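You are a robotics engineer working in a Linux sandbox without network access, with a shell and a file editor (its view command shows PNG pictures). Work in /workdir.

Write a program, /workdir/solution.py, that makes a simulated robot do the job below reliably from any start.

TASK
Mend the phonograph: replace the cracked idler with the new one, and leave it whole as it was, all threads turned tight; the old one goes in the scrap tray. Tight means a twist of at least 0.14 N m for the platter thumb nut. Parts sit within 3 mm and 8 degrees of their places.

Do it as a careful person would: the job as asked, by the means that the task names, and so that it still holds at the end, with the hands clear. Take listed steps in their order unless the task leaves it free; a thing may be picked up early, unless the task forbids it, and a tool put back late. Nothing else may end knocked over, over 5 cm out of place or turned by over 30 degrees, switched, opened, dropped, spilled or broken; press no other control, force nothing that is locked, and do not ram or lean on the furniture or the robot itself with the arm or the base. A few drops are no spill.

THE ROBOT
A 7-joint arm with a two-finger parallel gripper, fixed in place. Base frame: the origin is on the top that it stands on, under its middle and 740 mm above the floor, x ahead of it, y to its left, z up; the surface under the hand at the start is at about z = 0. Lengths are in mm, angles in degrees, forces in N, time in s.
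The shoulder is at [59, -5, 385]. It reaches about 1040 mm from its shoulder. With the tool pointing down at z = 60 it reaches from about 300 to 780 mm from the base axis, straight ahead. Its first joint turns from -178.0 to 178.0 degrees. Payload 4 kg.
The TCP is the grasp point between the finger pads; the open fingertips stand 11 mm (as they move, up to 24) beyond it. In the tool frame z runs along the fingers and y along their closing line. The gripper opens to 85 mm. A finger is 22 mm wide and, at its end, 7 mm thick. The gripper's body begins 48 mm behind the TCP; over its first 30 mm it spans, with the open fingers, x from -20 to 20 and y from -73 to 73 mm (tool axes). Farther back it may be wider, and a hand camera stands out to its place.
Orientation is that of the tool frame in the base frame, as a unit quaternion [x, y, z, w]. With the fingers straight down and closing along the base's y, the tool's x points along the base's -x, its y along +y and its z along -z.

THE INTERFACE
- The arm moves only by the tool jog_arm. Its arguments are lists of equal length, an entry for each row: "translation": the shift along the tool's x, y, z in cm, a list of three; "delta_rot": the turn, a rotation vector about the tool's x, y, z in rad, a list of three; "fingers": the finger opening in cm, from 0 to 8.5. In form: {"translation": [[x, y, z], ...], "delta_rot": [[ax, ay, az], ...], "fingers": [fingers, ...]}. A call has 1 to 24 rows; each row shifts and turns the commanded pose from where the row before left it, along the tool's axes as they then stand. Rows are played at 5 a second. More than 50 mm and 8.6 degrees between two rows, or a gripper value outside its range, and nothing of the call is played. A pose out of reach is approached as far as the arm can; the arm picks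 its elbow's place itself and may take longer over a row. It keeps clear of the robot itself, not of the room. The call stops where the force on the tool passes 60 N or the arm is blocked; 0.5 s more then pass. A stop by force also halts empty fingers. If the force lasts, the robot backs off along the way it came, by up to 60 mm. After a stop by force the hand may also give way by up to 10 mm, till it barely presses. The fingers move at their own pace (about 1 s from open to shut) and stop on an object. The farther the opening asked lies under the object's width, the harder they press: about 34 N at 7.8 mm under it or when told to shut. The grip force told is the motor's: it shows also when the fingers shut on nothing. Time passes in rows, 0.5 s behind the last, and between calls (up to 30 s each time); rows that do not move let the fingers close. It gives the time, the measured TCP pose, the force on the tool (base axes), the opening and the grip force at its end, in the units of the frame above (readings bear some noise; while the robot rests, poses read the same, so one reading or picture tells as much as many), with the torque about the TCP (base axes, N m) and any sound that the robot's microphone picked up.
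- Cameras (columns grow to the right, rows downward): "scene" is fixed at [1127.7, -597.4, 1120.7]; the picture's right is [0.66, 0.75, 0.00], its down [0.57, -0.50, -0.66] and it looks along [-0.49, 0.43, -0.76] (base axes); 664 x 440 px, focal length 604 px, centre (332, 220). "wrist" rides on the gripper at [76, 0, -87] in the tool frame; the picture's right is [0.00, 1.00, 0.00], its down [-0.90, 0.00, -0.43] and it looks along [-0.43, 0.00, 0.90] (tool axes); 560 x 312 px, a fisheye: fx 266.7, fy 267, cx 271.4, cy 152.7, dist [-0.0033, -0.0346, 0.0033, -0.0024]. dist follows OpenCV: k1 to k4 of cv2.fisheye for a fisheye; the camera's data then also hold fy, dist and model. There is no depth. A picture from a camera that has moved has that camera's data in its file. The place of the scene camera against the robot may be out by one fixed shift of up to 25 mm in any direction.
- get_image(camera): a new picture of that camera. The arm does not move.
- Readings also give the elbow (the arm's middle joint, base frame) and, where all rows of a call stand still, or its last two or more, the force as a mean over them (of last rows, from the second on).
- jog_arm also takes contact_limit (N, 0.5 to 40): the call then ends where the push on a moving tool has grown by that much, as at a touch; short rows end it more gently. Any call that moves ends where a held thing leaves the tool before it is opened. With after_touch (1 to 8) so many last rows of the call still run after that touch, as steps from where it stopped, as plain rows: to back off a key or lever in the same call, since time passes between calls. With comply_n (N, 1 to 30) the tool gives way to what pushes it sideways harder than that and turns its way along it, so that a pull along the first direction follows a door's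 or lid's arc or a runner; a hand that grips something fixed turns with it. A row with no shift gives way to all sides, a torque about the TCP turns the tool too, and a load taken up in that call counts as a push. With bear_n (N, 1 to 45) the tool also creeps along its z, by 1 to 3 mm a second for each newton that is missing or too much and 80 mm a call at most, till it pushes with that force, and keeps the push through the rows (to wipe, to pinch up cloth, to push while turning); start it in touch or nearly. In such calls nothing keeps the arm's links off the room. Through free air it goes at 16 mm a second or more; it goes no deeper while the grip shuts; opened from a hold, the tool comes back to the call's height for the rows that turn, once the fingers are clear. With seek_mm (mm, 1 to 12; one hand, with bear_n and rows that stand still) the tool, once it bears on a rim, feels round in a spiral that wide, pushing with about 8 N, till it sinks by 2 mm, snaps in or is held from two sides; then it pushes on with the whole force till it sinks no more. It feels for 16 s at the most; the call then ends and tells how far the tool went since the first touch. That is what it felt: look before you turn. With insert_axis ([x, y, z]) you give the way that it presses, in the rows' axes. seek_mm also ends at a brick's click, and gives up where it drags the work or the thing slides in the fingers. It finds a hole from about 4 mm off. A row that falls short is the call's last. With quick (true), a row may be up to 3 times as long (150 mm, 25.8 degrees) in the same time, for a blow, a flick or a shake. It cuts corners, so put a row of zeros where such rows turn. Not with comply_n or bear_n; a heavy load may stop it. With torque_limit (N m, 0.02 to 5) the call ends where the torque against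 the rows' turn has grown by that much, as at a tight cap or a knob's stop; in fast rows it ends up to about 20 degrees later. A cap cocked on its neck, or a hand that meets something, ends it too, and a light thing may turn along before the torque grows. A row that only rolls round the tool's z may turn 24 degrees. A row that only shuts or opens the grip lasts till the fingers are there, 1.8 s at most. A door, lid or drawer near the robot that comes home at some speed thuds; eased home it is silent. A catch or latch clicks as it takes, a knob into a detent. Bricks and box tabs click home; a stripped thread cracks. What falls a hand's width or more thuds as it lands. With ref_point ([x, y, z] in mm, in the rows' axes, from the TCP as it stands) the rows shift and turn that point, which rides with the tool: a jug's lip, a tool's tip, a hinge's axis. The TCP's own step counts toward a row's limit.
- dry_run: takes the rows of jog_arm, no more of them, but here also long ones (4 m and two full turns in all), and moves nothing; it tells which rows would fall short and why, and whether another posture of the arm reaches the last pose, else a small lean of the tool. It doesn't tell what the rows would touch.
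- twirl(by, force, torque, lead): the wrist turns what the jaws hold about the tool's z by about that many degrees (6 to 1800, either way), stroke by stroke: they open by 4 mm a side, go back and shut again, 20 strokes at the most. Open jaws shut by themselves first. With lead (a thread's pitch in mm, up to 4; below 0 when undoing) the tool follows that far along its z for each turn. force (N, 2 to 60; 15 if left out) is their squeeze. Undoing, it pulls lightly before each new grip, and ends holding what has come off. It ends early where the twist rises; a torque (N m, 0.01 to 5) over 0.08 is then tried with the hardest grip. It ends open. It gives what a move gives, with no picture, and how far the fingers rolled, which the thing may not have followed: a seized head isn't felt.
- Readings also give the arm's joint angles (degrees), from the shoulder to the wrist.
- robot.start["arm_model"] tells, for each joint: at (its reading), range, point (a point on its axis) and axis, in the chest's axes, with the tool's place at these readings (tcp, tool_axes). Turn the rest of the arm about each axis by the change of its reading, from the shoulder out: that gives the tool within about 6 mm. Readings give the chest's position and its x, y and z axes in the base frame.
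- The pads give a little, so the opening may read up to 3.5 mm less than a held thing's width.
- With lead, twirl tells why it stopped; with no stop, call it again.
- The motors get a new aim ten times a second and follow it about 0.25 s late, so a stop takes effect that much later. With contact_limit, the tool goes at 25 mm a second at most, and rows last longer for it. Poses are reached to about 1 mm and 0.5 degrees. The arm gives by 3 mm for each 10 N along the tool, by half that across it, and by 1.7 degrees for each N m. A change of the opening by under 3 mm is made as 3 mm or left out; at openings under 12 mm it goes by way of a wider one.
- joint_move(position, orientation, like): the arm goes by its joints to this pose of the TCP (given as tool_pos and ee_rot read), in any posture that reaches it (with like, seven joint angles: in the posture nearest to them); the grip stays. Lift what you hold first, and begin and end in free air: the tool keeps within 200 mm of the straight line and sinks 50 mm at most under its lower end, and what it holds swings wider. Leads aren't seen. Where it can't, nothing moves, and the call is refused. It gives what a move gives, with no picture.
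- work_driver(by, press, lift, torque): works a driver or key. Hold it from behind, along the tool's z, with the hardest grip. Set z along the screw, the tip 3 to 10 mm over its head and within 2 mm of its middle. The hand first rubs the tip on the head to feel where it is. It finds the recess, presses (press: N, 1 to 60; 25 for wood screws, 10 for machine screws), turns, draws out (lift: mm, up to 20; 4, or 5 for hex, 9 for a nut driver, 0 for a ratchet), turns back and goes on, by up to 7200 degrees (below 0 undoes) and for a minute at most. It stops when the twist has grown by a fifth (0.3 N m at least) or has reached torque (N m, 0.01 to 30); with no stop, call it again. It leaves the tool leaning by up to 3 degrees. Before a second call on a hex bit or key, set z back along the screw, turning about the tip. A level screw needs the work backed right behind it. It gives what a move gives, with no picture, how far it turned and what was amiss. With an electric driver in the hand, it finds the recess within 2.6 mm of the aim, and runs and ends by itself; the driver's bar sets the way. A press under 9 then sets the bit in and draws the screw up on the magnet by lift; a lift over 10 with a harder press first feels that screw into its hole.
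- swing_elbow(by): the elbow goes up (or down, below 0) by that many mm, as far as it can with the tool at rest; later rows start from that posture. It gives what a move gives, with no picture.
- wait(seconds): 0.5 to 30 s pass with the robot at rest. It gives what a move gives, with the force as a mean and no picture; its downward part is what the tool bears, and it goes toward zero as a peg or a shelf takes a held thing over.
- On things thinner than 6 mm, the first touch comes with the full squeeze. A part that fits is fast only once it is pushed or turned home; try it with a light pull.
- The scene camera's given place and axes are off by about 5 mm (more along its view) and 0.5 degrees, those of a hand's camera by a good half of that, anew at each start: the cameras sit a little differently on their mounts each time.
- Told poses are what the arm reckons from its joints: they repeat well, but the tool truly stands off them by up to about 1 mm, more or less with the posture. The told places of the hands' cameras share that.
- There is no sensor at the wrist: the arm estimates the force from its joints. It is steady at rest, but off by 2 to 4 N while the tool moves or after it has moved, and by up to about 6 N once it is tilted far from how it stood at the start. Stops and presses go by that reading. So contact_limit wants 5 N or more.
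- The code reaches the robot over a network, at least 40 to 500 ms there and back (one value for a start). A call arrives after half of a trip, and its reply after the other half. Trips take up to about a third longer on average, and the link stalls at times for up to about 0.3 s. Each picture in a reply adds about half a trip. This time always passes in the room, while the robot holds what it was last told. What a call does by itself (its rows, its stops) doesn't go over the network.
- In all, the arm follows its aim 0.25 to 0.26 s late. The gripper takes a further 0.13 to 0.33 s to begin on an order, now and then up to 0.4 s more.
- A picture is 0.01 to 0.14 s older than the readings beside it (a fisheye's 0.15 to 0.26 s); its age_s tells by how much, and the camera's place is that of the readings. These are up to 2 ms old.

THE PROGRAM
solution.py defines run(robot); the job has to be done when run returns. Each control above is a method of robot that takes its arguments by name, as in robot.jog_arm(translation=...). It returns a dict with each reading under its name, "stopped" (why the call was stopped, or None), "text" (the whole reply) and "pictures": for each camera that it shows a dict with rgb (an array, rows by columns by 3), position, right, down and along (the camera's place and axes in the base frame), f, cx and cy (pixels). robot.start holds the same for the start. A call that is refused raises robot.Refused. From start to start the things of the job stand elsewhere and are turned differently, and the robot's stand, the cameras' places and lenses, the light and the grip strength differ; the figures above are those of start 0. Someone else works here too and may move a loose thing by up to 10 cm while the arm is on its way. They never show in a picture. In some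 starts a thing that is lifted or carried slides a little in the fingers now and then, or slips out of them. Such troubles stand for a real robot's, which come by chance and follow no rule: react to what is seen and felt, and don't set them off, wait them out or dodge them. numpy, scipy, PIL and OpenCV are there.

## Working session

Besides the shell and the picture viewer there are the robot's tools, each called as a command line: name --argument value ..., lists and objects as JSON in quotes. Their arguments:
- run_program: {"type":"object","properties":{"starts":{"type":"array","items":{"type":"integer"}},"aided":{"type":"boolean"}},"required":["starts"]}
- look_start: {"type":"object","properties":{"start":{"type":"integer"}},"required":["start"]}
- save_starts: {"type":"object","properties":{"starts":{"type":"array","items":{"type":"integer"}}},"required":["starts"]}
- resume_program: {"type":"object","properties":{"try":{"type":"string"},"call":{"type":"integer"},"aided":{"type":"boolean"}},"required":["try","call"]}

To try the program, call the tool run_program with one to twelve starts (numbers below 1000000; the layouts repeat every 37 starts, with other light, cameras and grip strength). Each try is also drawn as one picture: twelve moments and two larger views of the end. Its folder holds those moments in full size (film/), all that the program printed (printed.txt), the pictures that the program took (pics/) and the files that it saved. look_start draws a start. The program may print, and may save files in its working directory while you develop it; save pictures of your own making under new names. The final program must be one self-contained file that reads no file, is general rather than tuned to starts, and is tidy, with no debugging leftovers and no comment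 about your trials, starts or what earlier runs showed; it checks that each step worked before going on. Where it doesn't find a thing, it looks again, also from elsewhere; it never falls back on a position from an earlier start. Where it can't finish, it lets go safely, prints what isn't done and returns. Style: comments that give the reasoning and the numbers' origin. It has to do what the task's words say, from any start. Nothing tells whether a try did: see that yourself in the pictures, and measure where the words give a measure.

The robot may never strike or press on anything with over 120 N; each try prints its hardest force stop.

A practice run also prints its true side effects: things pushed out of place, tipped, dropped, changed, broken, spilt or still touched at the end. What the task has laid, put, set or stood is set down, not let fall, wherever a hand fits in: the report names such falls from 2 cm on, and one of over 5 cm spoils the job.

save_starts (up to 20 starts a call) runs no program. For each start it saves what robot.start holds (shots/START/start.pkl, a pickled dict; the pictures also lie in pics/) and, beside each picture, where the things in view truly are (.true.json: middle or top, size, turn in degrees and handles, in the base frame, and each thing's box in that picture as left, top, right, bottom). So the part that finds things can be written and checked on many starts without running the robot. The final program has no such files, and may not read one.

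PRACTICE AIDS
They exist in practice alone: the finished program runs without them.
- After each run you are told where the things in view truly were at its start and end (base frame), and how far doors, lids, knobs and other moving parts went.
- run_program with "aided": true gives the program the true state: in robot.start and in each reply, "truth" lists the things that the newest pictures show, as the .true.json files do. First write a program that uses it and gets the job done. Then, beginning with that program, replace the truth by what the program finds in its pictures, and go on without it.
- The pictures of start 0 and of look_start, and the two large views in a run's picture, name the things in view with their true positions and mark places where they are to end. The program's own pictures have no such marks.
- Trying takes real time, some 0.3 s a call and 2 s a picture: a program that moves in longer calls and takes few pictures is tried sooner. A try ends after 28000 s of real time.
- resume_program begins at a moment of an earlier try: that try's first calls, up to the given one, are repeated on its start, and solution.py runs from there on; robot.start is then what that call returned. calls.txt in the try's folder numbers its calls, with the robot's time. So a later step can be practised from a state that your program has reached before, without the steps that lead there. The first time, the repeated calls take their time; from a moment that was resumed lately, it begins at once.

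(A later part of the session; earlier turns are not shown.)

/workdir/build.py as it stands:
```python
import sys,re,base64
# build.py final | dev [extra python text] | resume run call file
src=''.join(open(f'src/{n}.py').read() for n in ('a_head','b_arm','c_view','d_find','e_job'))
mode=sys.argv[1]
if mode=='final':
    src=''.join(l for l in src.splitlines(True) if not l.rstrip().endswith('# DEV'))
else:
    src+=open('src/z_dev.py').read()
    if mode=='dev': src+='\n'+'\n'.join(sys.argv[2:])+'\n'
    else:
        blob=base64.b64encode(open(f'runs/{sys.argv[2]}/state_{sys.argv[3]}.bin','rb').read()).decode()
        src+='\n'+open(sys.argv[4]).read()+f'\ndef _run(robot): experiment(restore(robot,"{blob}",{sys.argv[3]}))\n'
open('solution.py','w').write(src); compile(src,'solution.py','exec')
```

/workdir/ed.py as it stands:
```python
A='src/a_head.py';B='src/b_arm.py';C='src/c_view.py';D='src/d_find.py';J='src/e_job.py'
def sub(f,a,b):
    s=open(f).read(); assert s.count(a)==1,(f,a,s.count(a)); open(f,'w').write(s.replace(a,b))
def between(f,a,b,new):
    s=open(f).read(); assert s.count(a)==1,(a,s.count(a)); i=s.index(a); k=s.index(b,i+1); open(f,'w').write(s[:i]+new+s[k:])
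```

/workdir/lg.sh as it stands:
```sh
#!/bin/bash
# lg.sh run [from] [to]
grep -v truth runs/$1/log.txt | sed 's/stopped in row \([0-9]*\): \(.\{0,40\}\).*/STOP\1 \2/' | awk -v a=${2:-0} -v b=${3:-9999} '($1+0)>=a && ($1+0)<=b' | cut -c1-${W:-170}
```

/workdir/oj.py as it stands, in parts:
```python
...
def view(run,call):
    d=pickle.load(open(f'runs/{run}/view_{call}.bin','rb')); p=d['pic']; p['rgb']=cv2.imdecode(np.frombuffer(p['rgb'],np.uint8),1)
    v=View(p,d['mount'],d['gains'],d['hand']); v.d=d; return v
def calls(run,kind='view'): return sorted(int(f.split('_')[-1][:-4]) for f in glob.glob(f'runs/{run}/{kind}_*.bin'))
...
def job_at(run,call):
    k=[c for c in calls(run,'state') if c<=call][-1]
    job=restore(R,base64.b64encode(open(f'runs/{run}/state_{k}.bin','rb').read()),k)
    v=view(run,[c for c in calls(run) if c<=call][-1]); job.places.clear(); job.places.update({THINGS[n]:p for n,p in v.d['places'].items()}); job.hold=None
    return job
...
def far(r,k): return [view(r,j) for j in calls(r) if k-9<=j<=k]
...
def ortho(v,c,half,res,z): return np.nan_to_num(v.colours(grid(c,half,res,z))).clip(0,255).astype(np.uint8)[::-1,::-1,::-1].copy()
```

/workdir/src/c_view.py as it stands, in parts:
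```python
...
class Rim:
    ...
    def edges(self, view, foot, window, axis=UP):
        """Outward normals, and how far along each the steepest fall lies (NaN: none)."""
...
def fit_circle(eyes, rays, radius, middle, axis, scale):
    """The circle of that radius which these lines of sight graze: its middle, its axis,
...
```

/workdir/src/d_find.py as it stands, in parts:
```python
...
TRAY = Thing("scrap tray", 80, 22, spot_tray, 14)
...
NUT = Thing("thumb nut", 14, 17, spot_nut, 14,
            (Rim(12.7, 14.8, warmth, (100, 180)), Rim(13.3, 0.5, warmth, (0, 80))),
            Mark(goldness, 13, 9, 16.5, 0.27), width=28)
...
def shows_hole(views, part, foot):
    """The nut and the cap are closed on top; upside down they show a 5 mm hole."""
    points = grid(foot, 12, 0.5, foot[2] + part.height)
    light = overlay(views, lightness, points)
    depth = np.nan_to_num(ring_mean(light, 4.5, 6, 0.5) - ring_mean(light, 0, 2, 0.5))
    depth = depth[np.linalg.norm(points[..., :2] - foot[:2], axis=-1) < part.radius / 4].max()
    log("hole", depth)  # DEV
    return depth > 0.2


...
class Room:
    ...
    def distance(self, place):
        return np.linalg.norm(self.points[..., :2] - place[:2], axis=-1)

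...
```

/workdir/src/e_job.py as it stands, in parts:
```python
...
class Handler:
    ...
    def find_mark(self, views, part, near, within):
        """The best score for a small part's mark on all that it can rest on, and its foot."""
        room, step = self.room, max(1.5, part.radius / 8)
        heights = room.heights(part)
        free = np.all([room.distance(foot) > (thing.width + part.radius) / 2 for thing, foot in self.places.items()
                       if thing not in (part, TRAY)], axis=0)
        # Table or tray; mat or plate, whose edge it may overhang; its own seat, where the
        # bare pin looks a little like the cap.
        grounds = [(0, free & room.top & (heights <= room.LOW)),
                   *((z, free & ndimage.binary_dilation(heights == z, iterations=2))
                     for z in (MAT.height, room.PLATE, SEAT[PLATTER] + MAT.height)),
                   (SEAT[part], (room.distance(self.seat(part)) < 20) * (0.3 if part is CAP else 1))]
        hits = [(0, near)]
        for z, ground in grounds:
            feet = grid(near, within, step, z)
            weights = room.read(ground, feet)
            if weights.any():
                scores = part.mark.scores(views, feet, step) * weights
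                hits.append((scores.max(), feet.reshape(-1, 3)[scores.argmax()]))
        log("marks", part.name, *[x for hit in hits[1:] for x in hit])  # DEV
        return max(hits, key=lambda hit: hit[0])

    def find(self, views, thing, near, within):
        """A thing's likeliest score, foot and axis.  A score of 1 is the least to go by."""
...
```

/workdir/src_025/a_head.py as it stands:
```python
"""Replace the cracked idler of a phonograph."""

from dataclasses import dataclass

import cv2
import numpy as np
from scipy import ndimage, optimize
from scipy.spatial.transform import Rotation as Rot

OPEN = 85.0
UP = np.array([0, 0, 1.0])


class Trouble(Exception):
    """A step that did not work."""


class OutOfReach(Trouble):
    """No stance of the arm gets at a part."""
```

```bash
cd /workdir; ./lg.sh 025_start28 90 165; cat plot.py | head -30
```

```text
 95 stroke [433.2, 37.0, 143.6] [3.0, -2.2, 3.4] 0.0 27.5 35.0 245.8
 99 DROPPED thumb nut [529.5, 99.1, 134.2]
 99 TROUBLE a move fell short: DROPPED
 99 == trouble t= 253.5
115 LANDED thumb nut ([496.0, 78.0, 103.0], 1) near [529.46, 99.13, 0.0]
120 salvage thumb nut [496.0, 78.0, 94.5] [0.0, 0.0, 1.0] 0.0 0 0.0 short 0.8 28.1
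122 DROPPED thumb nut [495.9, 78.6, 132.9]
122 TROUBLE a move fell short: DROPPED
122 == trouble t= 295.5
138 LANDED thumb nut ([496.0, 79.0, 103.0], 1) near [495.9, 78.65, 0.0]
143 salvage thumb nut [496.0, 79.0, 94.5] [0.0, 0.0, 1.0] 0.0 0 0.0 short -0.8 28.1
146 HEARD jog_arm heard: thud
147 DROPPED thumb nut [597.5, 115.9, 127.0]
147 TROUBLE a move fell short: DROPPED
147 == trouble t= 343.4
163 LANDED thumb nut ([585.0, 206.0, 9.0], 0) near [597.44, 115.95, 0.0]
163 best thumb nut 1.0 [585.44, 204.45, 0.0]
import numpy as np, cv2
COL=[(0,0,220),(0,150,0),(220,0,0),(0,150,200),(180,0,180),(150,150,0),(0,0,0),(120,120,120),(60,60,160)]
def panel(series,xl,yl,title='',W=480,H=180):
    im=np.full((H,W,3),255,np.uint8)
    f=lambda x,y:(int((x-xl[0])/(xl[1]-xl[0])*W),int(H-(y-yl[0])/(yl[1]-yl[0])*H))
    cv2.line(im,f(xl[0],0),f(xl[1],0),(190,190,190)); cv2.line(im,f(0,yl[0]),f(0,yl[1]),(190,190,190))
    for k,(X,Y) in enumerate(series):
        for x,y in zip(X,Y):
            if np.isfinite(y): cv2.circle(im,f(x,np.clip(y,*yl)),2,COL[k%9],-1)
    cv2.putText(im,str(title),(4,14),0,0.45,(0,0,0)); cv2.rectangle(im,(0,0),(W-1,H-1),(0,0,0)); return im
def grid(ps,cols,out):
    h=max(p.shape[0] for p in ps); w=max(p.shape[1] for p in ps)
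    M=np.zeros((h*((len(ps)+cols-1)//cols),w*cols,3),np.uint8)
    for k,p in enumerate(ps): M[k//cols*h:k//cols*h+p.shape[0],k%cols*w:k%cols*w+p.shape[1]]=p
    cv2.imwrite(out,M)
```

```bash
cd /workdir; cat > tmp1.py <<'EOF'
import oj
from oj import *
r='025_start28'; k=115
job=job_at(r,k); job.places.pop(NUT,None); vs=far(r,k)
oj.log=lambda *a: print(*[np.round(x,1) if not isinstance(x,str) else x for x in a])
print(job.find(vs,NUT,at(vs[0].hand[0],230),368)); print({t.name:np.round(p) for t,p in job.places.items()})
ims=[ortho(v,(825,8),60,0.5,13) for v in vs]+[ortho(v,(496,78),60,0.5,108) for v in vs]
mont(ims,5,'v/t.png')
EOF
python tmp1.py
```

```text
marks thumb nut 3.0 [824.6   8.5   0. ] 0.8 [493.8  85.5  58. ] 2.0 [497.3  76.7  95. ] 0.0 [443.1  43.5 111. ]
(np.float64(3.0249868318368427), array([824.58359157,   8.45177679,   0.        ]), array([0., 0., 1.]))
{'deck': array([433.,  37.,   0.]), 'platter': array([433.,  37.,  63.]), 'scrap tray': array([767., -17.,   0.]), 'new idler': array([ 721., -130.,    0.])}
```

View /workdir/v/t.png

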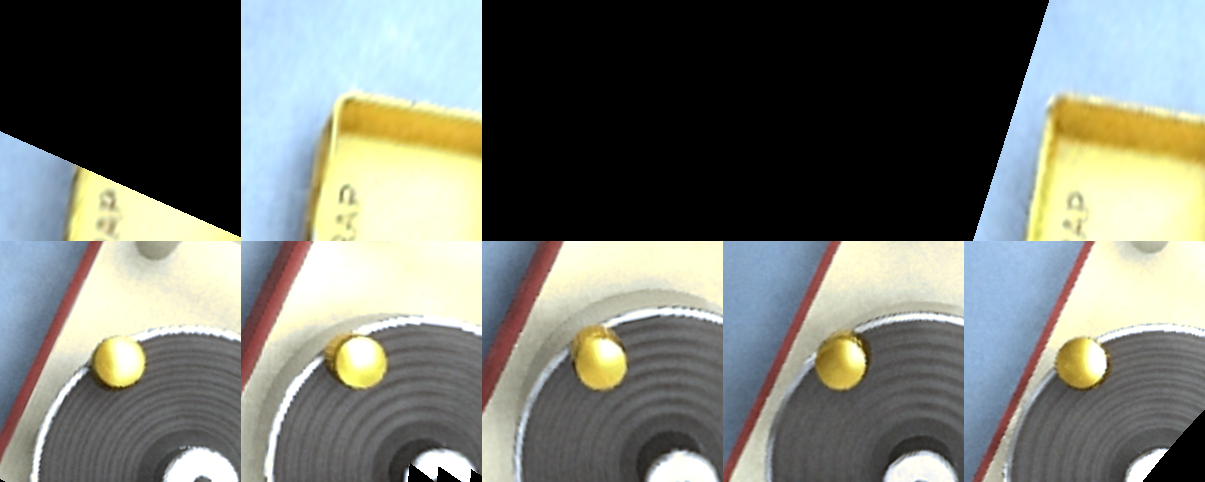

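```bash
cd /workdir; cat > tmp2.py <<'EOF'
from ed import *
sub(D,"    return depth > 0.2\n","    return depth > 0.35     # 0.65 or more with the hole, under 0.1 without\n")
sub(J,"""        # Table or tray; mat or plate, whose edge it may overhang; its own seat, where the
        # bare pin looks a little like the cap.
        grounds = [(0, free & room.top & (heights <= room.LOW)),
""","""        if part is NUT and TRAY in self.places:
            # The tray's inner corners look a little like the nut.
            free = free * np.where(room.distance(self.places[TRAY]) < TRAY.radius + 5, 0.4, 1)
        # Table or tray; mat or plate, whose edge it may overhang; its own seat, where the
        # bare pin looks a little like the cap.
        grounds = [(0, free * room.top * (heights <= room.LOW)),
""")
sub(J,"*((z, free & ndimage.binary_dilation","*((z, free * ndimage.binary_dilation")
EOF
python tmp2.py && python tmp1.py && python build.py dev && echo ok
```

```text
marks thumb nut 1.2 [824.6   8.5   0. ] 0.8 [493.8  85.5  58. ] 2.0 [497.3  76.7  95. ] 0.0 [443.1  43.5 111. ]
(np.float64(1.9505592163672079), array([497.33359157,  76.70177679,  95.        ]), array([0., 0., 1.]))
{'deck': array([433.,  37.,   0.]), 'platter': array([433.,  37.,  63.]), 'scrap tray': array([767., -17.,   0.]), 'new idler': array([ 721., -130.,    0.])}
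ok
```

run_program --starts '[37,38,39,40,41,42,43,44,45,46,47,48]'

```text
start 37: the program ran to its end; ended at 682 s after 342 calls; force stops 0; side effects: none; picture: runs/029_start37/film.png
truly, at the start (base frame, mm): phonograph deck middle [387.0, -48.0, 61.0], turned -4.0 degrees; new idler middle [731.0, -88.0, 6.0], turned 80.0 degrees; phonograph platter middle [357.0, -46.0, 87.0], turned -4.0 degrees; platter thumb nut middle [357.0, -46.0, 120.0], turned -4.0 degrees; scrap tray top [742.0, 46.0, 4.0], turned 76.0 degrees; phonograph leaflet middle [688.0, 234.0, 133.0], turned 0.0 degrees
truly, at the end (base frame, mm): phonograph deck middle [387.0, -48.0, 61.0], turned -4.0 degrees; phonograph platter middle [357.0, -46.0, 87.0], turned -3.0 degrees; platter thumb nut middle [357.0, -46.0, 120.0], turned 70.0 degrees; cracked idler middle [745.0, 44.0, 10.0], turned 91.0 degrees; scrap tray top [742.0, 46.0, 4.0], turned 76.0 degrees
Trouble: the fingers missed the new idler
The phonograph is mended.

start 38: the program ran to its end; ended at 728 s after 334 calls; force stops 0; side effects: none; picture: runs/029_start38/film.png
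truly, at the start (base frame, mm): phonograph deck middle [449.0, 194.0, 61.0], turned 96.0 degrees; new idler middle [618.0, 330.0, 6.0], turned -86.0 degrees; phonograph platter middle [452.0, 164.0, 87.0], turned 96.0 degrees; platter thumb nut middle [452.0, 164.0, 120.0], turned 96.0 degrees; scrap tray top [565.0, 570.0, 4.0], turned 39.0 degrees; phonograph leaflet middle [257.0, 460.0, 133.0], turned 45.0 degrees
truly, at the end (base frame, mm): phonograph deck middle [448.0, 194.0, 61.0], turned 95.0 degrees; phonograph platter middle [451.0, 164.0, 87.0], turned 85.0 degrees; platter thumb nut middle [451.0, 164.0, 120.0], turned 168.0 degrees; cracked idler middle [564.0, 572.0, 10.0], turned -166.0 degrees; scrap tray top [565.0, 570.0, 4.0], turned 39.0 degrees; phonograph leaflet middle [257.0, 460.0, 133.0], turned 45.0 degrees
Trouble: a move fell short: stopped in row 12: the held thing left the tool; the commanded pose is now the measured one
Trouble: the platter slipped out of the fingers
The phonograph is mended.

start 39: the program ran to its end; ended at 634 s after 351 calls; force stops 0; side effects: none; picture: runs/029_start39/film.png
truly, at the start (base frame, mm): phonograph deck middle [417.0, -46.0, 61.0], turned -32.0 degrees; new idler middle [818.0, -90.0, 6.0], turned -136.0 degrees; phonograph platter middle [392.0, -30.0, 87.0], turned -32.0 degrees; platter thumb nut middle [392.0, -30.0, 120.0], turned -32.0 degrees; scrap tray top [690.0, -127.0, 4.0], turned 170.0 degrees
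truly, at the end (base frame, mm): phonograph deck middle [417.0, -45.0, 61.0], turned -32.0 degrees; phonograph platter middle [391.0, -29.0, 87.0], turned -39.0 degrees; platter thumb nut middle [392.0, -29.0, 120.0], turned 27.0 degrees; cracked idler middle [690.0, -125.0, 10.0], turned 75.0 degrees; scrap tray top [691.0, -127.0, 4.0], turned 170.0 degrees; scrap tray middle [691.0, -127.0, 11.0], turned 170.0 degrees; phonograph leaflet middle [628.0, 317.0, 133.0], turned -2.0 degrees
Trouble: the platter slid in the fingers
Trouble: the platter slid in the fingers
The phonograph is mended.

start 40: the program ran to its end; ended at 619 s after 325 calls; force stops 0; side effects: none; picture: runs/029_start40/film.png
truly, at the start (base frame, mm): phonograph deck middle [414.0, 13.0, 61.0], turned -8.0 degrees; new idler middle [866.0, -114.0, 6.0], turned -118.0 degrees; phonograph platter middle [385.0, 17.0, 87.0], turned -8.0 degrees; platter thumb nut middle [385.0, 17.0, 120.0], turned -8.0 degrees; scrap tray top [676.0, -195.0, 4.0], turned -29.0 degrees; phonograph leaflet middle [483.0, 257.0, 133.0], turned -2.0 degrees
truly, at the end (base frame, mm): phonograph deck middle [415.0, 13.0, 61.0], turned -8.0 degrees; phonograph platter middle [385.0, 17.0, 87.0], turned -9.0 degrees; platter thumb nut middle [385.0, 17.0, 120.0], turned 60.0 degrees; cracked idler middle [677.0, -195.0, 10.0], turned 158.0 degrees; scrap tray top [676.0, -195.0, 4.0], turned -29.0 degrees; phonograph leaflet middle [483.0, 257.0, 133.0], turned -2.0 degrees; scrap tray middle [676.0, -195.0, 11.0], turned -29.0 degrees
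The phonograph is mended.

start 41: the program ran to its end; ended at 558 s after 303 calls; force stops 0; side effects: none; picture: runs/029_start41/film.png
truly, at the start (base frame, mm): phonograph deck middle [386.0, 30.0, 61.0], turned 3.0 degrees; new idler middle [665.0, -36.0, 6.0], turned -138.0 degrees; phonograph platter middle [356.0, 28.0, 87.0], turned 3.0 degrees; platter thumb nut middle [356.0, 28.0, 120.0], turned 3.0 degrees; scrap tray top [706.0, 97.0, 4.0], turned 25.0 degrees; scrap tray middle [706.0, 97.0, 11.0], turned 25.0 degrees; phonograph leaflet middle [384.0, 321.0, 133.0], turned 0.0 degrees
truly, at the end (base frame, mm): phonograph deck middle [386.0, 30.0, 61.0], turned 3.0 degrees; phonograph platter middle [356.0, 29.0, 87.0], turned 2.0 degrees; platter thumb nut middle [356.0, 29.0, 120.0], turned 81.0 degrees; cracked idler middle [709.0, 97.0, 10.0], turned 125.0 degrees; scrap tray top [706.0, 97.0, 4.0], turned 25.0 degrees; phonograph leaflet middle [384.0, 321.0, 133.0], turned 0.0 degrees; scrap tray middle [706.0, 97.0, 11.0], turned 25.0 degrees
The phonograph is mended.

start 42: the program ran to its end; ended at 264 s after 135 calls; force stops 0; side effects: none; picture: runs/029_start42/film.png
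truly, at the start (base frame, mm): phonograph deck middle [435.0, 56.0, 61.0], turned 33.0 degrees; new idler middle [592.0, 222.0, 6.0], turned -10.0 degrees; phonograph platter middle [410.0, 40.0, 87.0], turned 33.0 degrees; platter thumb nut middle [410.0, 40.0, 120.0], turned 33.0 degrees; scrap tray top [692.0, 370.0, 4.0], turned 10.0 degrees; phonograph leaflet middle [304.0, 379.0, 133.0], turned 25.0 degrees
truly, at the end (base frame, mm): phonograph deck middle [435.0, 56.0, 61.0], turned 33.0 degrees; new idler middle [592.0, 222.0, 6.0], turned -10.0 degrees; phonograph platter middle [597.0, 537.0, 24.0], turned 79.0 degrees; idler cap middle [407.0, -18.0, 81.0], turned 33.0 degrees; platter thumb nut middle [335.0, 205.0, 9.0], turned -56.0 degrees; cracked idler middle [407.0, -18.0, 69.0], turned 33.0 degrees; scrap tray top [692.0, 370.0, 4.0], turned 10.0 degrees; scrap tray middle [692.0, 370.0, 11.0], turned 10.0 degrees; phonograph leaflet middle [304.0, 379.0, 133.0], turned 25.0 degrees
Trouble: there is no room for the platter
Trouble: there is no room for the platter
Trouble: there is no room for the platter
Trouble: there is no room for the platter
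Trouble: there is no room for the platter
Trouble: there is no room for the platter
Trouble: there is no room for the platter
Trouble: there is no room for the platter
Not done: take off the platter, find the cracked idler, take off the cap, scrap the cracked idler, fit the new idler, fit the cap, fit the platter, start the thumb nut, tighten the thumb nut

start 43: the program ran to its end; ended at 634 s after 303 calls; force stops 0; side effects: none; picture: runs/029_start43/film.png
truly, at the start (base frame, mm): phonograph deck middle [418.0, 84.0, 61.0], turned -11.0 degrees; new idler middle [658.0, 44.0, 6.0], turned -75.0 degrees; phonograph platter middle [388.0, 90.0, 87.0], turned -11.0 degrees; platter thumb nut middle [388.0, 90.0, 120.0], turned -11.0 degrees; scrap tray top [799.0, 75.0, 4.0], turned 32.0 degrees; phonograph leaflet middle [439.0, 408.0, 133.0], turned 5.0 degrees
truly, at the end (base frame, mm): phonograph deck middle [418.0, 84.0, 61.0], turned -11.0 degrees; phonograph platter middle [388.0, 90.0, 87.0], turned -11.0 degrees; platter thumb nut middle [388.0, 90.0, 120.0], turned 63.0 degrees; cracked idler middle [801.0, 77.0, 10.0], turned 138.0 degrees; scrap tray top [800.0, 75.0, 4.0], turned 32.0 degrees; phonograph leaflet middle [439.0, 408.0, 133.0], turned 5.0 degrees
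The phonograph is mended.

start 44: the program ran to its end; ended at 612 s after 316 calls; force stops 0; side effects: none; picture: runs/029_start44/film.png
truly, at the start (base frame, mm): phonograph deck middle [444.0, -70.0, 61.0], turned 18.0 degrees; new idler middle [833.0, -90.0, 6.0], turned 24.0 degrees; phonograph platter middle [416.0, -79.0, 87.0], turned 18.0 degrees; platter thumb nut middle [416.0, -79.0, 120.0], turned 18.0 degrees; scrap tray top [716.0, -37.0, 4.0], turned -4.0 degrees
truly, at the end (base frame, mm): phonograph deck middle [444.0, -69.0, 61.0], turned 18.0 degrees; phonograph platter middle [415.0, -78.0, 87.0], turned 16.0 degrees; platter thumb nut middle [415.0, -78.0, 120.0], turned 88.0 degrees; cracked idler middle [718.0, -39.0, 10.0], turned 159.0 degrees; scrap tray top [716.0, -37.0, 4.0], turned -4.0 degrees; scrap tray middle [716.0, -37.0, 11.0], turned -4.0 degrees; phonograph leaflet middle [604.0, 242.0, 133.0], turned -4.0 degrees
The phonograph is mended.

start 45: the program ran to its end; ended at 620 s after 317 calls; force stops 0; side effects: none; picture: runs/029_start45/film.png
truly, at the start (base frame, mm): phonograph deck middle [385.0, 264.0, 61.0], turned 21.0 degrees; new idler middle [648.0, 369.0, 6.0], turned 179.0 degrees; phonograph platter middle [357.0, 253.0, 87.0], turned 21.0 degrees; platter thumb nut middle [357.0, 253.0, 120.0], turned 21.0 degrees; scrap tray top [624.0, 567.0, 4.0], turned 15.0 degrees; phonograph leaflet middle [236.0, 524.0, 133.0], turned 51.0 degrees
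truly, at the end (base frame, mm): phonograph deck middle [385.0, 264.0, 61.0], turned 21.0 degrees; phonograph platter middle [357.0, 253.0, 87.0], turned 23.0 degrees; platter thumb nut middle [357.0, 253.0, 120.0], turned 80.0 degrees; cracked idler middle [624.0, 569.0, 10.0], turned 148.0 degrees; scrap tray top [624.0, 567.0, 4.0], turned 15.0 degrees; phonograph leaflet middle [236.0, 524.0, 133.0], turned 51.0 degrees
The phonograph is mended.

start 46: the program ran to its end; ended at 684 s after 358 calls; force stops 0; side effects: none; picture: runs/029_start46/film.png
truly, at the start (base frame, mm): phonograph deck middle [274.0, 308.0, 61.0], turned 33.0 degrees; new idler middle [544.0, 461.0, 6.0], turned 164.0 degrees; phonograph platter middle [249.0, 291.0, 87.0], turned 33.0 degrees; platter thumb nut middle [249.0, 291.0, 120.0], turned 33.0 degrees; scrap tray top [459.0, 525.0, 4.0], turned 47.0 degrees; phonograph leaflet middle [14.0, 497.0, 133.0], turned 37.0 degrees
truly, at the end (base frame, mm): phonograph deck middle [274.0, 308.0, 61.0], turned 33.0 degrees; phonograph platter middle [249.0, 291.0, 87.0], turned 29.0 degrees; platter thumb nut middle [249.0, 292.0, 120.0], turned 113.0 degrees; cracked idler middle [469.0, 537.0, 10.0], turned 169.0 degrees; scrap tray top [459.0, 525.0, 4.0], turned 47.0 degrees; phonograph leaflet middle [14.0, 497.0, 133.0], turned 37.0 degrees; scrap tray middle [459.0, 525.0, 11.0], turned 47.0 degrees
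Trouble: the platter slid in the fingers
Trouble: the platter slid in the fingers
Trouble: the platter slid in the fingers
The phonograph is mended.

start 47: the program ran to its end; ended at 605 s after 318 calls; force stops 0; side effects: none; picture: runs/029_start47/film.png
truly, at the start (base frame, mm): phonograph deck middle [712.0, -11.0, 61.0], turned 138.0 degrees; new idler middle [341.0, 183.0, 6.0], turned -93.0 degrees; phonograph platter middle [734.0, -31.0, 87.0], turned 138.0 degrees; platter thumb nut middle [734.0, -31.0, 120.0], turned 138.0 degrees; scrap tray top [403.0, 21.0, 4.0], turned 2.0 degrees; scrap tray middle [403.0, 21.0, 11.0], turned 2.0 degrees
truly, at the end (base frame, mm): phonograph deck middle [712.0, -11.0, 61.0], turned 138.0 degrees; phonograph platter middle [734.0, -31.0, 87.0], turned 138.0 degrees; platter thumb nut middle [734.0, -31.0, 120.0], turned -147.0 degrees; cracked idler middle [414.0, 20.0, 10.0], turned 116.0 degrees; scrap tray top [403.0, 21.0, 4.0], turned 2.0 degrees; phonograph leaflet middle [477.0, -316.0, 133.0], turned -176.0 degrees; scrap tray middle [403.0, 21.0, 11.0], turned 2.0 degrees
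The phonograph is mended.

start 48: the program ran to its end; ended at 671 s after 343 calls; force stops 0; side effects: none; picture: runs/029_start48/film.png
truly, at the start (base frame, mm): phonograph deck middle [375.0, -9.0, 61.0], turned 4.0 degrees; new idler middle [869.0, -76.0, 6.0], turned -25.0 degrees; phonograph platter middle [345.0, -12.0, 87.0], turned 4.0 degrees; platter thumb nut middle [345.0, -12.0, 120.0], turned 4.0 degrees; scrap tray top [703.0, -67.0, 4.0], turned -93.0 degrees; scrap tray middle [703.0, -67.0, 11.0], turned -93.0 degrees; phonograph leaflet middle [575.0, 303.0, 133.0], turned 1.0 degrees
truly, at the end (base frame, mm): phonograph deck middle [375.0, -9.0, 61.0], turned 4.0 degrees; phonograph platter middle [345.0, -12.0, 87.0], turned 6.0 degrees; platter thumb nut middle [345.0, -12.0, 120.0], turned -2.0 degrees; cracked idler middle [706.0, -68.0, 10.0], turned 126.0 degrees; scrap tray top [703.0, -67.0, 4.0], turned -93.0 degrees; phonograph leaflet middle [575.0, 303.0, 133.0], turned 1.0 degrees; scrap tray middle [703.0, -67.0, 11.0], turned -93.0 degrees
Trouble: the new idler does not go on
The phonograph is mended.
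```

```bash
cd /workdir; ./lg.sh 029_start42 30 140 | grep -v stroke; for s in 37 38 39 40 41 43 44 45 46 47 48; do echo -n "$s: "; grep -h "twist held" runs/029_start$s/log.txt | awk '{printf "%s ",$4}'; grep -h " top " runs/029_start$s/log.txt | awk '{printf "%s ",$5}'; echo; done
```

```text
 35 best scrap tray 1.07 [691.0, 362.9, 0.0]
 35 best new idler 0.98 [591.5, 217.9, 0.0]
 35 == take off the thumb nut t= 64.9
 38 measure deck [409.09, 39.96, 0.0] 0.98 last [409.1, 39.63, 0.0] tcp [408.8, 39.3, 192.2] [-16.7, 29.1, -30.8, 120.9, 25.0, 36.1, -24.9]
 97 lower thumb nut [335.16, 205.06, 0.7] [1.0, -0.4, 1.1] 27.5 STOP12 the force on the tool changed by as much
101 measure thumb nut [334.53, 205.18, 0.0] 0.92 last [335.16, 205.06, 0.0] tcp [334.9, 205.3, 80.4] [33.9, 42.0, -3.5, 126.6, 11.0, 11.7, -70.7]
101 == take off the platter t= 213.8
104 measure deck [409.08, 39.71, 0.0] 1.0 last [409.09, 39.96, 0.0] tcp [400.2, 39.2, 175.9] [-6.8, 25.3, -17.0, 131.2, 24.8, 18.2, -24.9]
106 grip platter [407.5, 40.1, 121.2] 38.0 [0.3, -0.3, 3.0] 31.7
112 lower platter [596.74, 535.87, 8.62] [0.6, -1.0, 0.8] 37.2 STOP10 the force on the tool changed by as much
113 TROUBLE there is no room for the platter
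113 == trouble t= 242.3
115 TROUBLE there is no room for the platter
115 == trouble t= 243.5
117 TROUBLE there is no room for the platter
117 == trouble t= 244.7
119 TROUBLE there is no room for the platter
119 == trouble t= 245.9
121 TROUBLE there is no room for the platter
121 == trouble t= 247.1
123 TROUBLE there is no room for the platter
123 == trouble t= 248.3
125 TROUBLE there is no room for the platter
125 == trouble t= 249.5
129 lower platter [597.18, 536.26, 8.61] [1.0, 0.2, -0.2] 37.2 STOP4 the force on the tool changed by as much
37: 0.21 86.9] 85.7] 127.9] 
38: 0.29 87.0] 85.9] 128.0] 
39: 0.34 87.4] 86.3] 128.3] 
40: 0.18 87.2] 85.9] 128.2] 
41: 0.19 87.3] 86.2] 128.0] 
43: 0.26 87.2] 86.2] 127.9] 
44: 0.38 87.0] 85.9] 128.1] 
45: 0.26 87.3] 86.1] 128.0] 
46: 0.31 87.4] 86.0] 128.1] 
47: 0.22 87.66] 86.36] 128.0] 
48: 0.26 87.3] 86.2] 128.1] 
```

View /workdir/runs/029_start42/film.png

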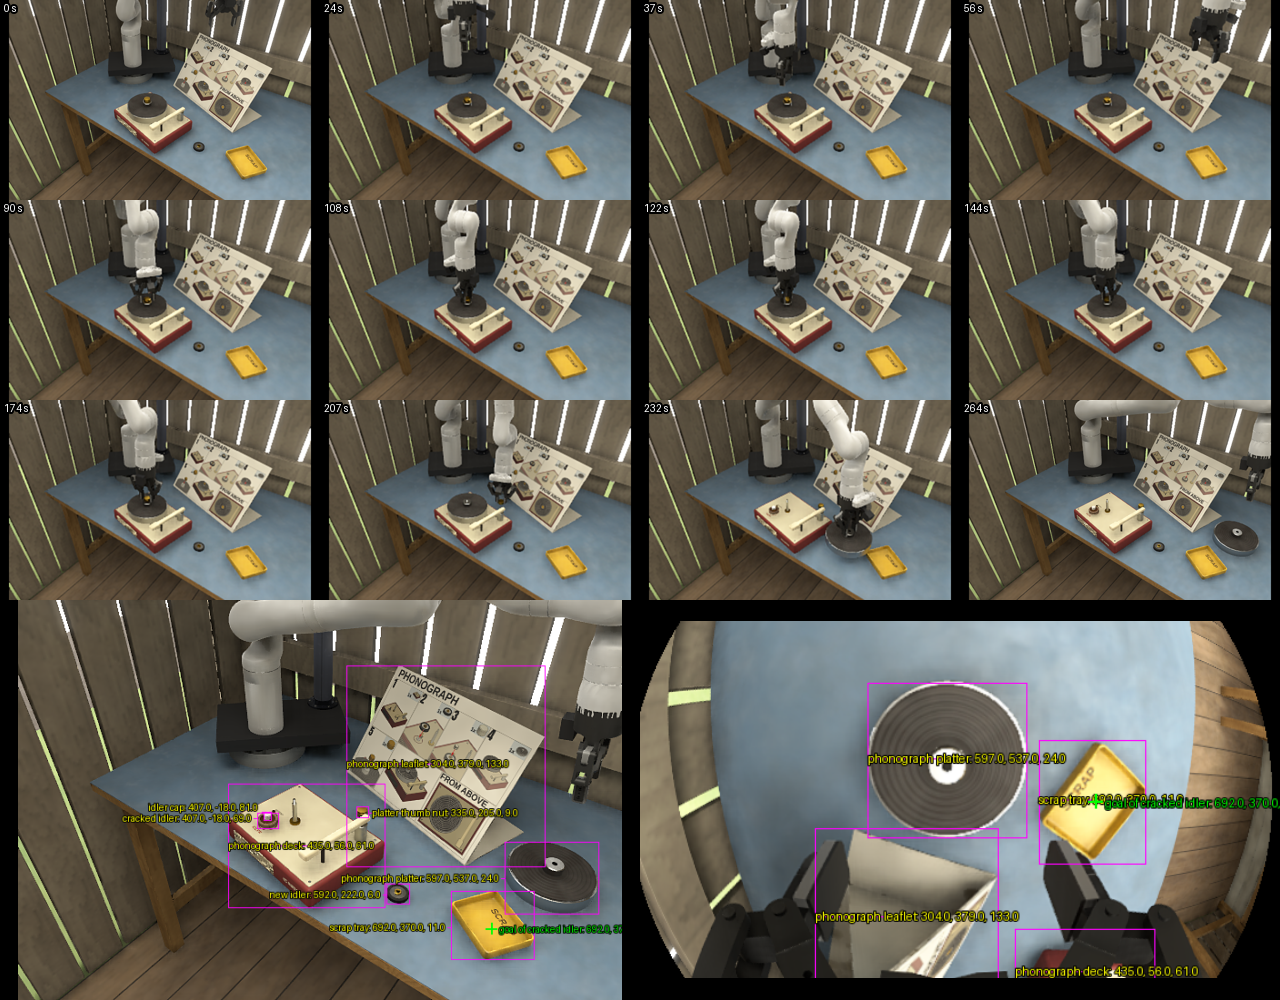

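```bash
cd /workdir; for s in 39 46 38; do echo "--- $s"; ./lg.sh 029_start$s | grep -E "platter|in hand|TROUBLE|HEARD|STOPPED|found|salvage" | cut -c1-150 | grep -v measure; done; for s in 37 40 41 43 44 45 47 48; do echo -n "$s "; grep -h "lower platter" runs/029_start$s/log.txt | awk '{printf "%s ",$6}'; echo; done
```

```text
--- 39
101 == take off the platter t= 203.9
106 grip platter [391.2, -29.5, 120.1] 38.1 [-0.1, -1.6, 1.1] 43.8
111 lower platter [260.15, 275.39, -0.1] [0.9, 0.6, -3.4] 38.1 STOP13 the force on the tool changed by as much
131 HEARD jog_arm heard: pop
177 in hand [0.05, -0.03, 0.0] 0.88
205 HEARD jog_arm heard: snap
210 == fit the platter t= 392.4
216 grip platter [259.5, 276.4, 56.1] 37.8 [0.8, -0.1, 2.6] 43.5
221 in hand [3.73, 0.26, -0.02] 0.69
221 TROUBLE the platter slid in the fingers
226 lower platter [261.38, 276.08, 4.1] [2.3, -0.3, -3.3] 37.1 STOP12 the force on the tool changed by as much
232 grip platter [261.7, 276.5, 56.5] 37.1 [-0.4, 2.0, 1.5] 43.7
237 in hand [3.49, 0.15, 0.0] 0.46
237 TROUBLE the platter slid in the fingers
242 lower platter [260.07, 276.5, 10.0] [0.7, 0.8, 1.9] 37.1 STOP9 the force on the tool changed by as much
245 lower platter [260.42, 275.0, 9.8] [0.8, 1.1, -3.4] 37.1 STOP8 the force on the tool changed by as much
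251 grip platter [259.7, 274.5, 56.4] 37.1 [-1.3, 1.2, 0.7] 42.6
256 in hand [-0.17, 0.01, 0.01] 0.98
256 == fit platter t= 476.1
259 lower platter [392.6, -29.7, 62.39] [2.2, -0.6, -1.2] 37.1 STOP2 the force on the tool changed by as much
272 in hand [-0.63, 0.17, -0.0] 0.8
--- 46
102 == take off the platter t= 216.8
107 grip platter [249.8, 290.6, 119.6] 37.7 [-0.7, 1.5, -0.1] 35.4
112 lower platter [316.38, 665.18, 6.5] [-0.9, -0.8, -1.5] 37.4 STOP10 the force on the tool changed by as much
134 HEARD jog_arm heard: pop
168 in hand [0.04, 0.08, 0.0] 0.98
199 HEARD jog_arm heard: snap
204 == fit the platter t= 395.0
209 grip platter [316.4, 664.3, 57.5] 37.4 [-0.3, -0.3, 0.2] 36.1
214 in hand [5.39, 0.08, 0.03] 0.0
214 TROUBLE the platter slid in the fingers
219 lower platter [310.81, 666.23, 7.7] [-0.6, -0.5, -2.8] 37.4 STOP10 the force on the tool changed by as much
225 grip platter [310.5, 665.6, 57.0] 37.4 [0.1, -0.9, 0.5] 36.0
230 in hand [3.59, 0.21, 0.01] 0.73
230 TROUBLE the platter slid in the fingers
235 lower platter [311.78, 665.81, 7.3] [0.9, -0.8, -1.5] 37.4 STOP11 the force on the tool changed by as much
241 grip platter [311.7, 664.5, 56.8] 37.4 [0.2, 1.0, 1.6] 36.5
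246 in hand [4.36, -0.55, 0.01] 0.42
246 TROUBLE the platter slid in the fingers
251 lower platter [310.92, 666.03, 2.6] [-1.1, 0.2, -2.6] 37.4 STOP13 the force on the tool changed by as much
257 grip platter [310.9, 665.5, 57.2] 37.4 [0.0, -1.2, 1.6] 36.1
262 in hand [-0.32, 0.08, 0.0] 0.94
262 == fit platter t= 518.1
265 lower platter [249.32, 291.39, 62.9] [-0.2, -0.4, 0.9] 37.4 None
279 in hand [2.78, -0.24, 0.01] 0.93
--- 38
102 == take off the platter t= 256.7
107 grip platter [451.3, 164.2, 119.9] 38.1 [-0.4, 0.5, 0.8] 35.5
109 STOPPED jog_arm STOP12 the held thing left the tool; the comman
109 TROUBLE a move fell short: STOP12 the held thing left the tool; the comman
111 TROUBLE the platter slipped out of the fingers
127 fallen platter [449.43, 164.92, 93.73] [-0.02, -0.0, 1.0] 0.96 24
127 found platter 2 [449.93, 165.04, 61.73] [-0.02, -0.0, 1.0]
132 salvage platter [449.93, 165.04, 61.73] [-0.02, -0.0, 1.0] 0.0 0 0.91 short -0.71 37.5
137 lower platter [374.05, -59.19, -0.27] [0.8, -1.9, -4.1] 37.5 STOP12 the force on the tool changed by as much
159 HEARD jog_arm heard: pop
191 in hand [3.57, -0.16, -0.02] 1.0
223 HEARD jog_arm heard: snap
228 == fit the platter t= 505.4
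233 grip platter [374.7, -57.4, 57.1] 37.5 [0.9, 0.6, 2.3] 35.6
238 in hand [0.15, -0.05, 0.0] 0.98
238 == fit platter t= 527.1
241 lower platter [451.56, 164.06, 62.5] [-2.0, -0.5, 2.8] 37.3 None
255 in hand [-0.14, 0.03, 0.0] 0.92
37 -0.4] 63.1] 
40 6.0] 66.6] 
41 0.2] 63.21] 
43 -0.2] 63.2] 
44 -0.2] 63.0] 
45 2.3] 62.8] 
47 -0.2] 63.01] 
48 -0.3] 62.7] 
```

```bash
cd /workdir; ./lg.sh 029_start37 | awk '/fit the new idler/,/fit the cap/' | cut -c1-140; echo; ./lg.sh 029_start48 | awk '/fit the new idler/,/fit the cap/' | cut -c1-140
```

```text
154 == fit the new idler t= 338.4
157 measure new idler [731.41, -89.0, 0.0] 1.0 last [730.83, -88.17, 0.0] tcp [730.1, -87.8, 78.8] [-14.6, 72.0, -21.7, 45.7, 22.4, 65.6, -2
159 grip new idler [731.2, -89.0, 23.7] 0.0 [0.9, 0.3, -0.1] 23.5
159 TROUBLE the fingers missed the new idler
159 == trouble t= 348.1
175 marks new idler 2.85 [793.75, -78.5, 0.0] 0.0 [362.0, -458.0, 32.0] 0.26 [527.0, 23.25, 58.0]
175 found new idler 2.85 [793.75, -78.5, 0.0] [0.0, 0.0, 1.0]
180 salvage new idler [793.75, -78.5, 0.0] [0.0, 0.0, 1.0] 0.0 4 4.0 short 0.18 44.0
184 lower new idler [779.76, -170.89, 0.39] [-0.2, -1.1, 1.0] 44.0 STOP13 the force on the tool changed by as much
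188 measure new idler [779.03, -169.6, 0.0] 0.99 last [779.76, -170.89, 0.0] tcp [774.9, -169.4, 80.2] [-17.8, 79.0, -22.1, 28.0, 23.0, 71.0
190 grip new idler [778.3, -168.9, 24.8] 43.7 [2.1, -0.7, -0.6] 31.4
194 lower new idler [749.93, -190.49, 0.2] [1.4, 0.1, 0.8] 43.7 STOP12 the force on the tool changed by as much
198 measure new idler [750.01, -190.35, 0.0] 1.0 last [749.93, -190.49, 0.0] tcp [750.0, -190.2, 78.6] [-19.4, 79.8, -20.4, 25.6, 20.4, 76.2
200 grip new idler [749.6, -190.3, 24.0] 43.7 [1.2, 0.3, 0.6] 31.2
205 in hand [0.02, 0.07, -0.0] 0.89
205 == fit new idler t= 437.5
207 lower new idler [320.53, -91.16, 63.5] [0.2, 0.1, 0.4] 43.7 STOP11 the force on the tool changed by as much
211 measure new idler [320.84, -90.84, 63.0] 1.0 last [321.21, -90.18, 63.0] tcp [320.9, -90.5, 141.7] [-16.0, 28.1, 4.5, 137.6, -8.5, 14.6,
211 == fit the cap t= 446.4

155 == fit the new idler t= 319.2
158 measure new idler [869.42, -76.19, 0.0] 1.0 last [868.33, -75.43, 0.0] tcp [845.7, -73.2, 78.6] [-18.8, 80.0, -48.9, 42.6, 59.1, 53.1, -
160 grip new idler [865.5, -75.9, 27.5] 43.9 [0.4, 1.2, -1.1] 36.2
164 lower new idler [770.08, 75.01, -0.19] [-0.4, 1.2, -0.5] 43.9 STOP12 the force on the tool changed by as much
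168 measure new idler [769.29, 74.61, 0.0] 0.93 last [770.08, 75.01, 0.0] tcp [770.1, 75.0, 78.9] [-1.6, 81.9, -43.5, 27.3, 44.6, 78.1, -11.
170 grip new idler [769.0, 75.1, 24.4] 43.9 [0.9, 2.0, -0.7] 36.3
175 in hand [0.09, 0.08, 0.0] 1.0
175 == fit new idler t= 360.4
177 lower new idler [315.61, -61.07, 74.4] [0.9, 0.8, -0.9] 43.9 STOP9 the force on the tool changed by as much
179 lower new idler [315.78, -61.02, 74.4] [-0.9, -0.8, 0.2] 43.9 STOP3 the force on the tool changed by as much
181 lower new idler [315.86, -60.89, 74.6] [-2.0, -3.0, 0.3] 43.9 STOP3 the force on the tool changed by as much
184 lower new idler [316.02, -61.13, 74.4] [0.3, 1.4, -1.0] 43.9 STOP3 the force on the tool changed by as much
187 lower new idler [315.2, -61.66, 73.11] [0.3, 0.9, -2.0] 43.9 STOP3 the force on the tool changed by as much
187 TROUBLE the new idler does not go on
187 == trouble t= 391.9
192 lower new idler [575.39, -124.4, 0.1] [-0.8, -0.1, -0.9] 43.9 STOP13 the force on the tool changed by as much
196 measure new idler [575.32, -124.18, 0.0] 1.0 last [575.39, -124.4, 0.0] tcp [575.5, -124.5, 79.1] [-34.0, 60.0, -36.4, 87.9, 44.3, 47.3,
198 grip new idler [575.5, -124.3, 24.5] 43.9 [0.3, 1.3, -0.4] 35.9
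203 in hand [0.04, 0.06, -0.0] 0.98
203 == fit new idler t= 423.5
205 lower new idler [315.63, -61.2, 62.7] [0.1, 0.6, -1.6] 43.9 STOP11 the force on the tool changed by as much
209 measure new idler [315.46, -61.37, 63.0] 1.0 last [316.05, -60.81, 63.0] tcp [316.2, -60.9, 142.3] [-20.5, 27.9, -8.5, 139.4, 16.1, 13.6
209 == fit the cap t= 431.9
```

```bash
cd /workdir; cat > ih1.py <<'EOF'
import oj
from oj import *
def pose(views,rim,foot,windows):
    fitted,axis=foot,UP
    for window in windows:
        eyes,rays,middle=[],[],fitted+rim.height*axis; n=0
        for v in views:
            normals,offsets=rim.edges(v,fitted,window,axis); n+=len(offsets)
            rays.extend((middle+normals*(rim.radius+offsets)[:,None]-v.position)[np.isfinite(offsets)]); eyes.extend([v.position]*(len(rays)-len(eyes)))
        middle,axis,sp=fit_circle(np.array(eyes),np.array(rays),rim.radius,middle,axis,window/4)
        fitted=middle-rim.height*axis
    return fitted,axis,np.sum(abs(np.linalg.norm(sp,axis=1)-rim.radius)<0.5)/n,n
ims=[]
for r in sorted(glob.glob('runs/029*')):
    r=r[5:]
    for k in calls(r):
        v=view(r,k); h=v.d['hold']
        if h and h[0]=='platter':
            tcp,fr,w=v.hand; foot=tcp+fr@h[2]
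            try: f,a,s,n=pose([v],MAT,foot,(14,7,3,2))
            except Exception as e: print(r,k,'fail'); continue
            print(r[9:],k,'pitch',h[1],'w',w,np.round((f-foot)@fr,1),'tilt',np.round(np.degrees(a@fr)[:2]-np.degrees(UP@fr)[:2],1),'%.2f'%s,n)
            if r[9:] in('39','46') : ims.append(cv2.resize(np.asarray(v.lens['rgb'])[...,::-1].copy(),None,fx=.55,fy=.55))
mont(ims[:16],4,'v/t.png')
EOF
python ih1.py
```

```text
37 108 pitch 0 w 37.5 [0.1 0.1 0.1] tilt [0. 0.] 0.98 50
37 242 pitch 0 w 37.5 [-0.   0.1  0.6] tilt [-0.3  0.1] 0.96 50
37 246 pitch 0 w 37.5 [-0.2  0.1  0.3] tilt [ 0.1 -0.1] 0.98 50
38 108 pitch 0 w 38.1 [-0.5  0.1  1.3] tilt [ 0.2 -0. ] 0.98 50
029_start38 110 fail
029_start38 112 fail
38 234 pitch 0 w 37.5 [-0.7  0.3  0.9] tilt [ 0. -0.] 0.98 50
38 238 pitch 0 w 37.3 [-0.5  0.3  1. ] tilt [-0.2  0. ] 0.98 50
39 107 pitch 0 w 38.1 [-0.6  0.3  0.7] tilt [0.9 1. ] 0.90 50
39 217 pitch 0 w 37.8 [-0.1  0.4  2. ] tilt [-0.2  0. ] 1.00 50
39 221 pitch 0 w 37.1 [-0.3  0.4  5.5] tilt [0.5 0.2] 0.96 50
39 222 pitch 0 w 37.1 [-0.4  0.4  5.4] tilt [0.5 0.3] 0.96 50
39 233 pitch 0 w 37.1 [-0.8  0.4  1.9] tilt [ 0. -0.] 1.00 50
39 237 pitch 0 w 37.1 [-1.   0.4  4.4] tilt [ 0.4 -0.1] 0.96 50
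39 238 pitch 0 w 37.1 [-1.   0.4  4.4] tilt [ 0.3 -0.1] 0.94 50
39 252 pitch 0 w 37.1 [-1.1  0.4  1.8] tilt [-0.1 -0.2] 1.00 50
39 256 pitch 0 w 37.1 [-1.1  0.4  1.2] tilt [0.2 0. ] 0.98 50
40 108 pitch 0 w 37.1 [-0.6  0.2  0.8] tilt [-0.1 -0. ] 1.00 50
40 225 pitch 0 w 37.1 [-0.7  0.3  0.6] tilt [-0.  -0.1] 1.00 50
40 229 pitch 0 w 37.1 [-0.6  0.3  0.7] tilt [ 0.2 -0.1] 1.00 50
41 108 pitch 0 w 38.1 [0.2 0.  0.2] tilt [-0.2 -0.2] 1.00 50
41 203 pitch 0 w 38.1 [-0.1  0.3  0.1] tilt [-0.1 -0. ] 1.00 50
41 207 pitch 0 w 38.1 [-0.   0.3  0. ] tilt [-0.4 -0.2] 1.00 50
42 107 pitch 8 w 38.0 [ 0.2 -0.6  1.7] tilt [-0.  -0.1] 1.00 49
42 114 pitch 8 w 37.2 [-1.7 -0.6 10.4] tilt [ 0.1 -0. ] 1.00 49
42 116 pitch 8 w 37.2 [-1.6 -0.7 10.5] tilt [-0.1 -0. ] 1.00 50
42 118 pitch 8 w 37.2 [-1.6 -0.7 10.5] tilt [-0.  -0.1] 1.00 49
42 120 pitch 8 w 37.2 [-1.6 -0.7 10.5] tilt [-0.1 -0. ] 1.00 50
42 122 pitch 8 w 37.2 [-1.6 -0.7 10.5] tilt [-0.2 -0.1] 1.00 50
42 124 pitch 8 w 37.2 [-1.6 -0.7 10.5] tilt [-0.1 -0.1] 1.00 50
42 126 pitch 8 w 37.2 [-1.6 -0.7 10.5] tilt [-0.1 -0. ] 1.00 50
43 108 pitch 0 w 37.2 [-0.   0.4  0.4] tilt [ 0.  -0.3] 0.96 50
43 203 pitch 0 w 37.2 [0.6 0.2 0.8] tilt [-0.1 -0.1] 1.00 50
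43 207 pitch 0 w 37.2 [0.6 0.3 0.7] tilt [-0.2 -0. ] 0.98 50
44 107 pitch 0 w 37.5 [ 0.1 -0.3 -0.2] tilt [ 0.2 -0.1] 0.94 49
44 217 pitch 0 w 37.5 [ 0.2 -0.2  0.3] tilt [-0.2  0.1] 0.98 49
44 221 pitch 0 w 37.5 [ 0.  -0.1 -0. ] tilt [ 0.1 -0.3] 0.96 49
45 108 pitch 0 w 38.0 [0.4 0.1 0.6] tilt [-0.2 -0.1] 1.00 50
45 218 pitch 0 w 37.6 [-1.8 -2.1 -8.5] tilt [2.9 6.9] 0.77 48
45 221 pitch 0 w 37.6 [0.1 0.  0.3] tilt [-0.2 -0.2] 1.00 50
46 108 pitch 0 w 37.7 [ 0.1 -0.2  0.7] tilt [-0.  -0.1] 0.98 50
46 210 pitch 0 w 37.4 [ 0.1 -0.2  0.7] tilt [-0.  0.] 1.00 50
46 214 pitch 0 w 37.4 [-0.3 -0.3  8.3] tilt [ 0.3 -0.6] 1.00 51
46 215 pitch 0 w 37.4 [-0.3 -0.3  8.3] tilt [ 0.2 -0.6] 1.00 51
46 226 pitch 0 w 37.4 [ 0.1 -0.3  0.9] tilt [0.2 0. ] 1.00 50
46 230 pitch 0 w 37.4 [-0.2 -0.3  5.3] tilt [0.  0.1] 0.98 50
46 231 pitch 0 w 37.4 [-0.2 -0.3  5.3] tilt [0.  0.1] 0.98 50
46 242 pitch 0 w 37.4 [ 0.6 -0.3  1. ] tilt [0.3 0. ] 1.00 50
46 246 pitch 0 w 37.4 [ 0.7 -0.2  3.2] tilt [-0.1 -0.4] 0.98 50
46 247 pitch 0 w 37.4 [ 0.7 -0.2  3.2] tilt [-0.2 -0.4] 0.98 50
46 258 pitch 0 w 37.4 [ 0.5 -0.1  0.8] tilt [ 0. -0.] 1.00 50
46 262 pitch 0 w 37.4 [ 0.6 -0.1  0.7] tilt [-0.6 -0.7] 1.00 50
47 108 pitch 0 w 37.5 [ 1.   0.5 -0.9] tilt [ 0.4 -0.6] 0.96 50
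47 218 pitch 0 w 37.5 [ -1.1   3.1 -11.2] tilt [ 2.4 -8.3] 0.75 48
47 222 pitch 0 w 37.5 [ 0.7  0.3 -0.8] tilt [-0.4 -0.2] 0.98 50
48 108 pitch 0 w 37.7 [-0.  -0.1 -2.1] tilt [1.8 0.9] 0.90 50
48 241 pitch 0 w 37.7 [ 0.8  0.2 -0.5] tilt [-0.2 -0.1] 1.00 50
48 245 pitch 0 w 37.7 [-0.3  0.  -2.3] tilt [1.4 0.9] 0.86 50
```

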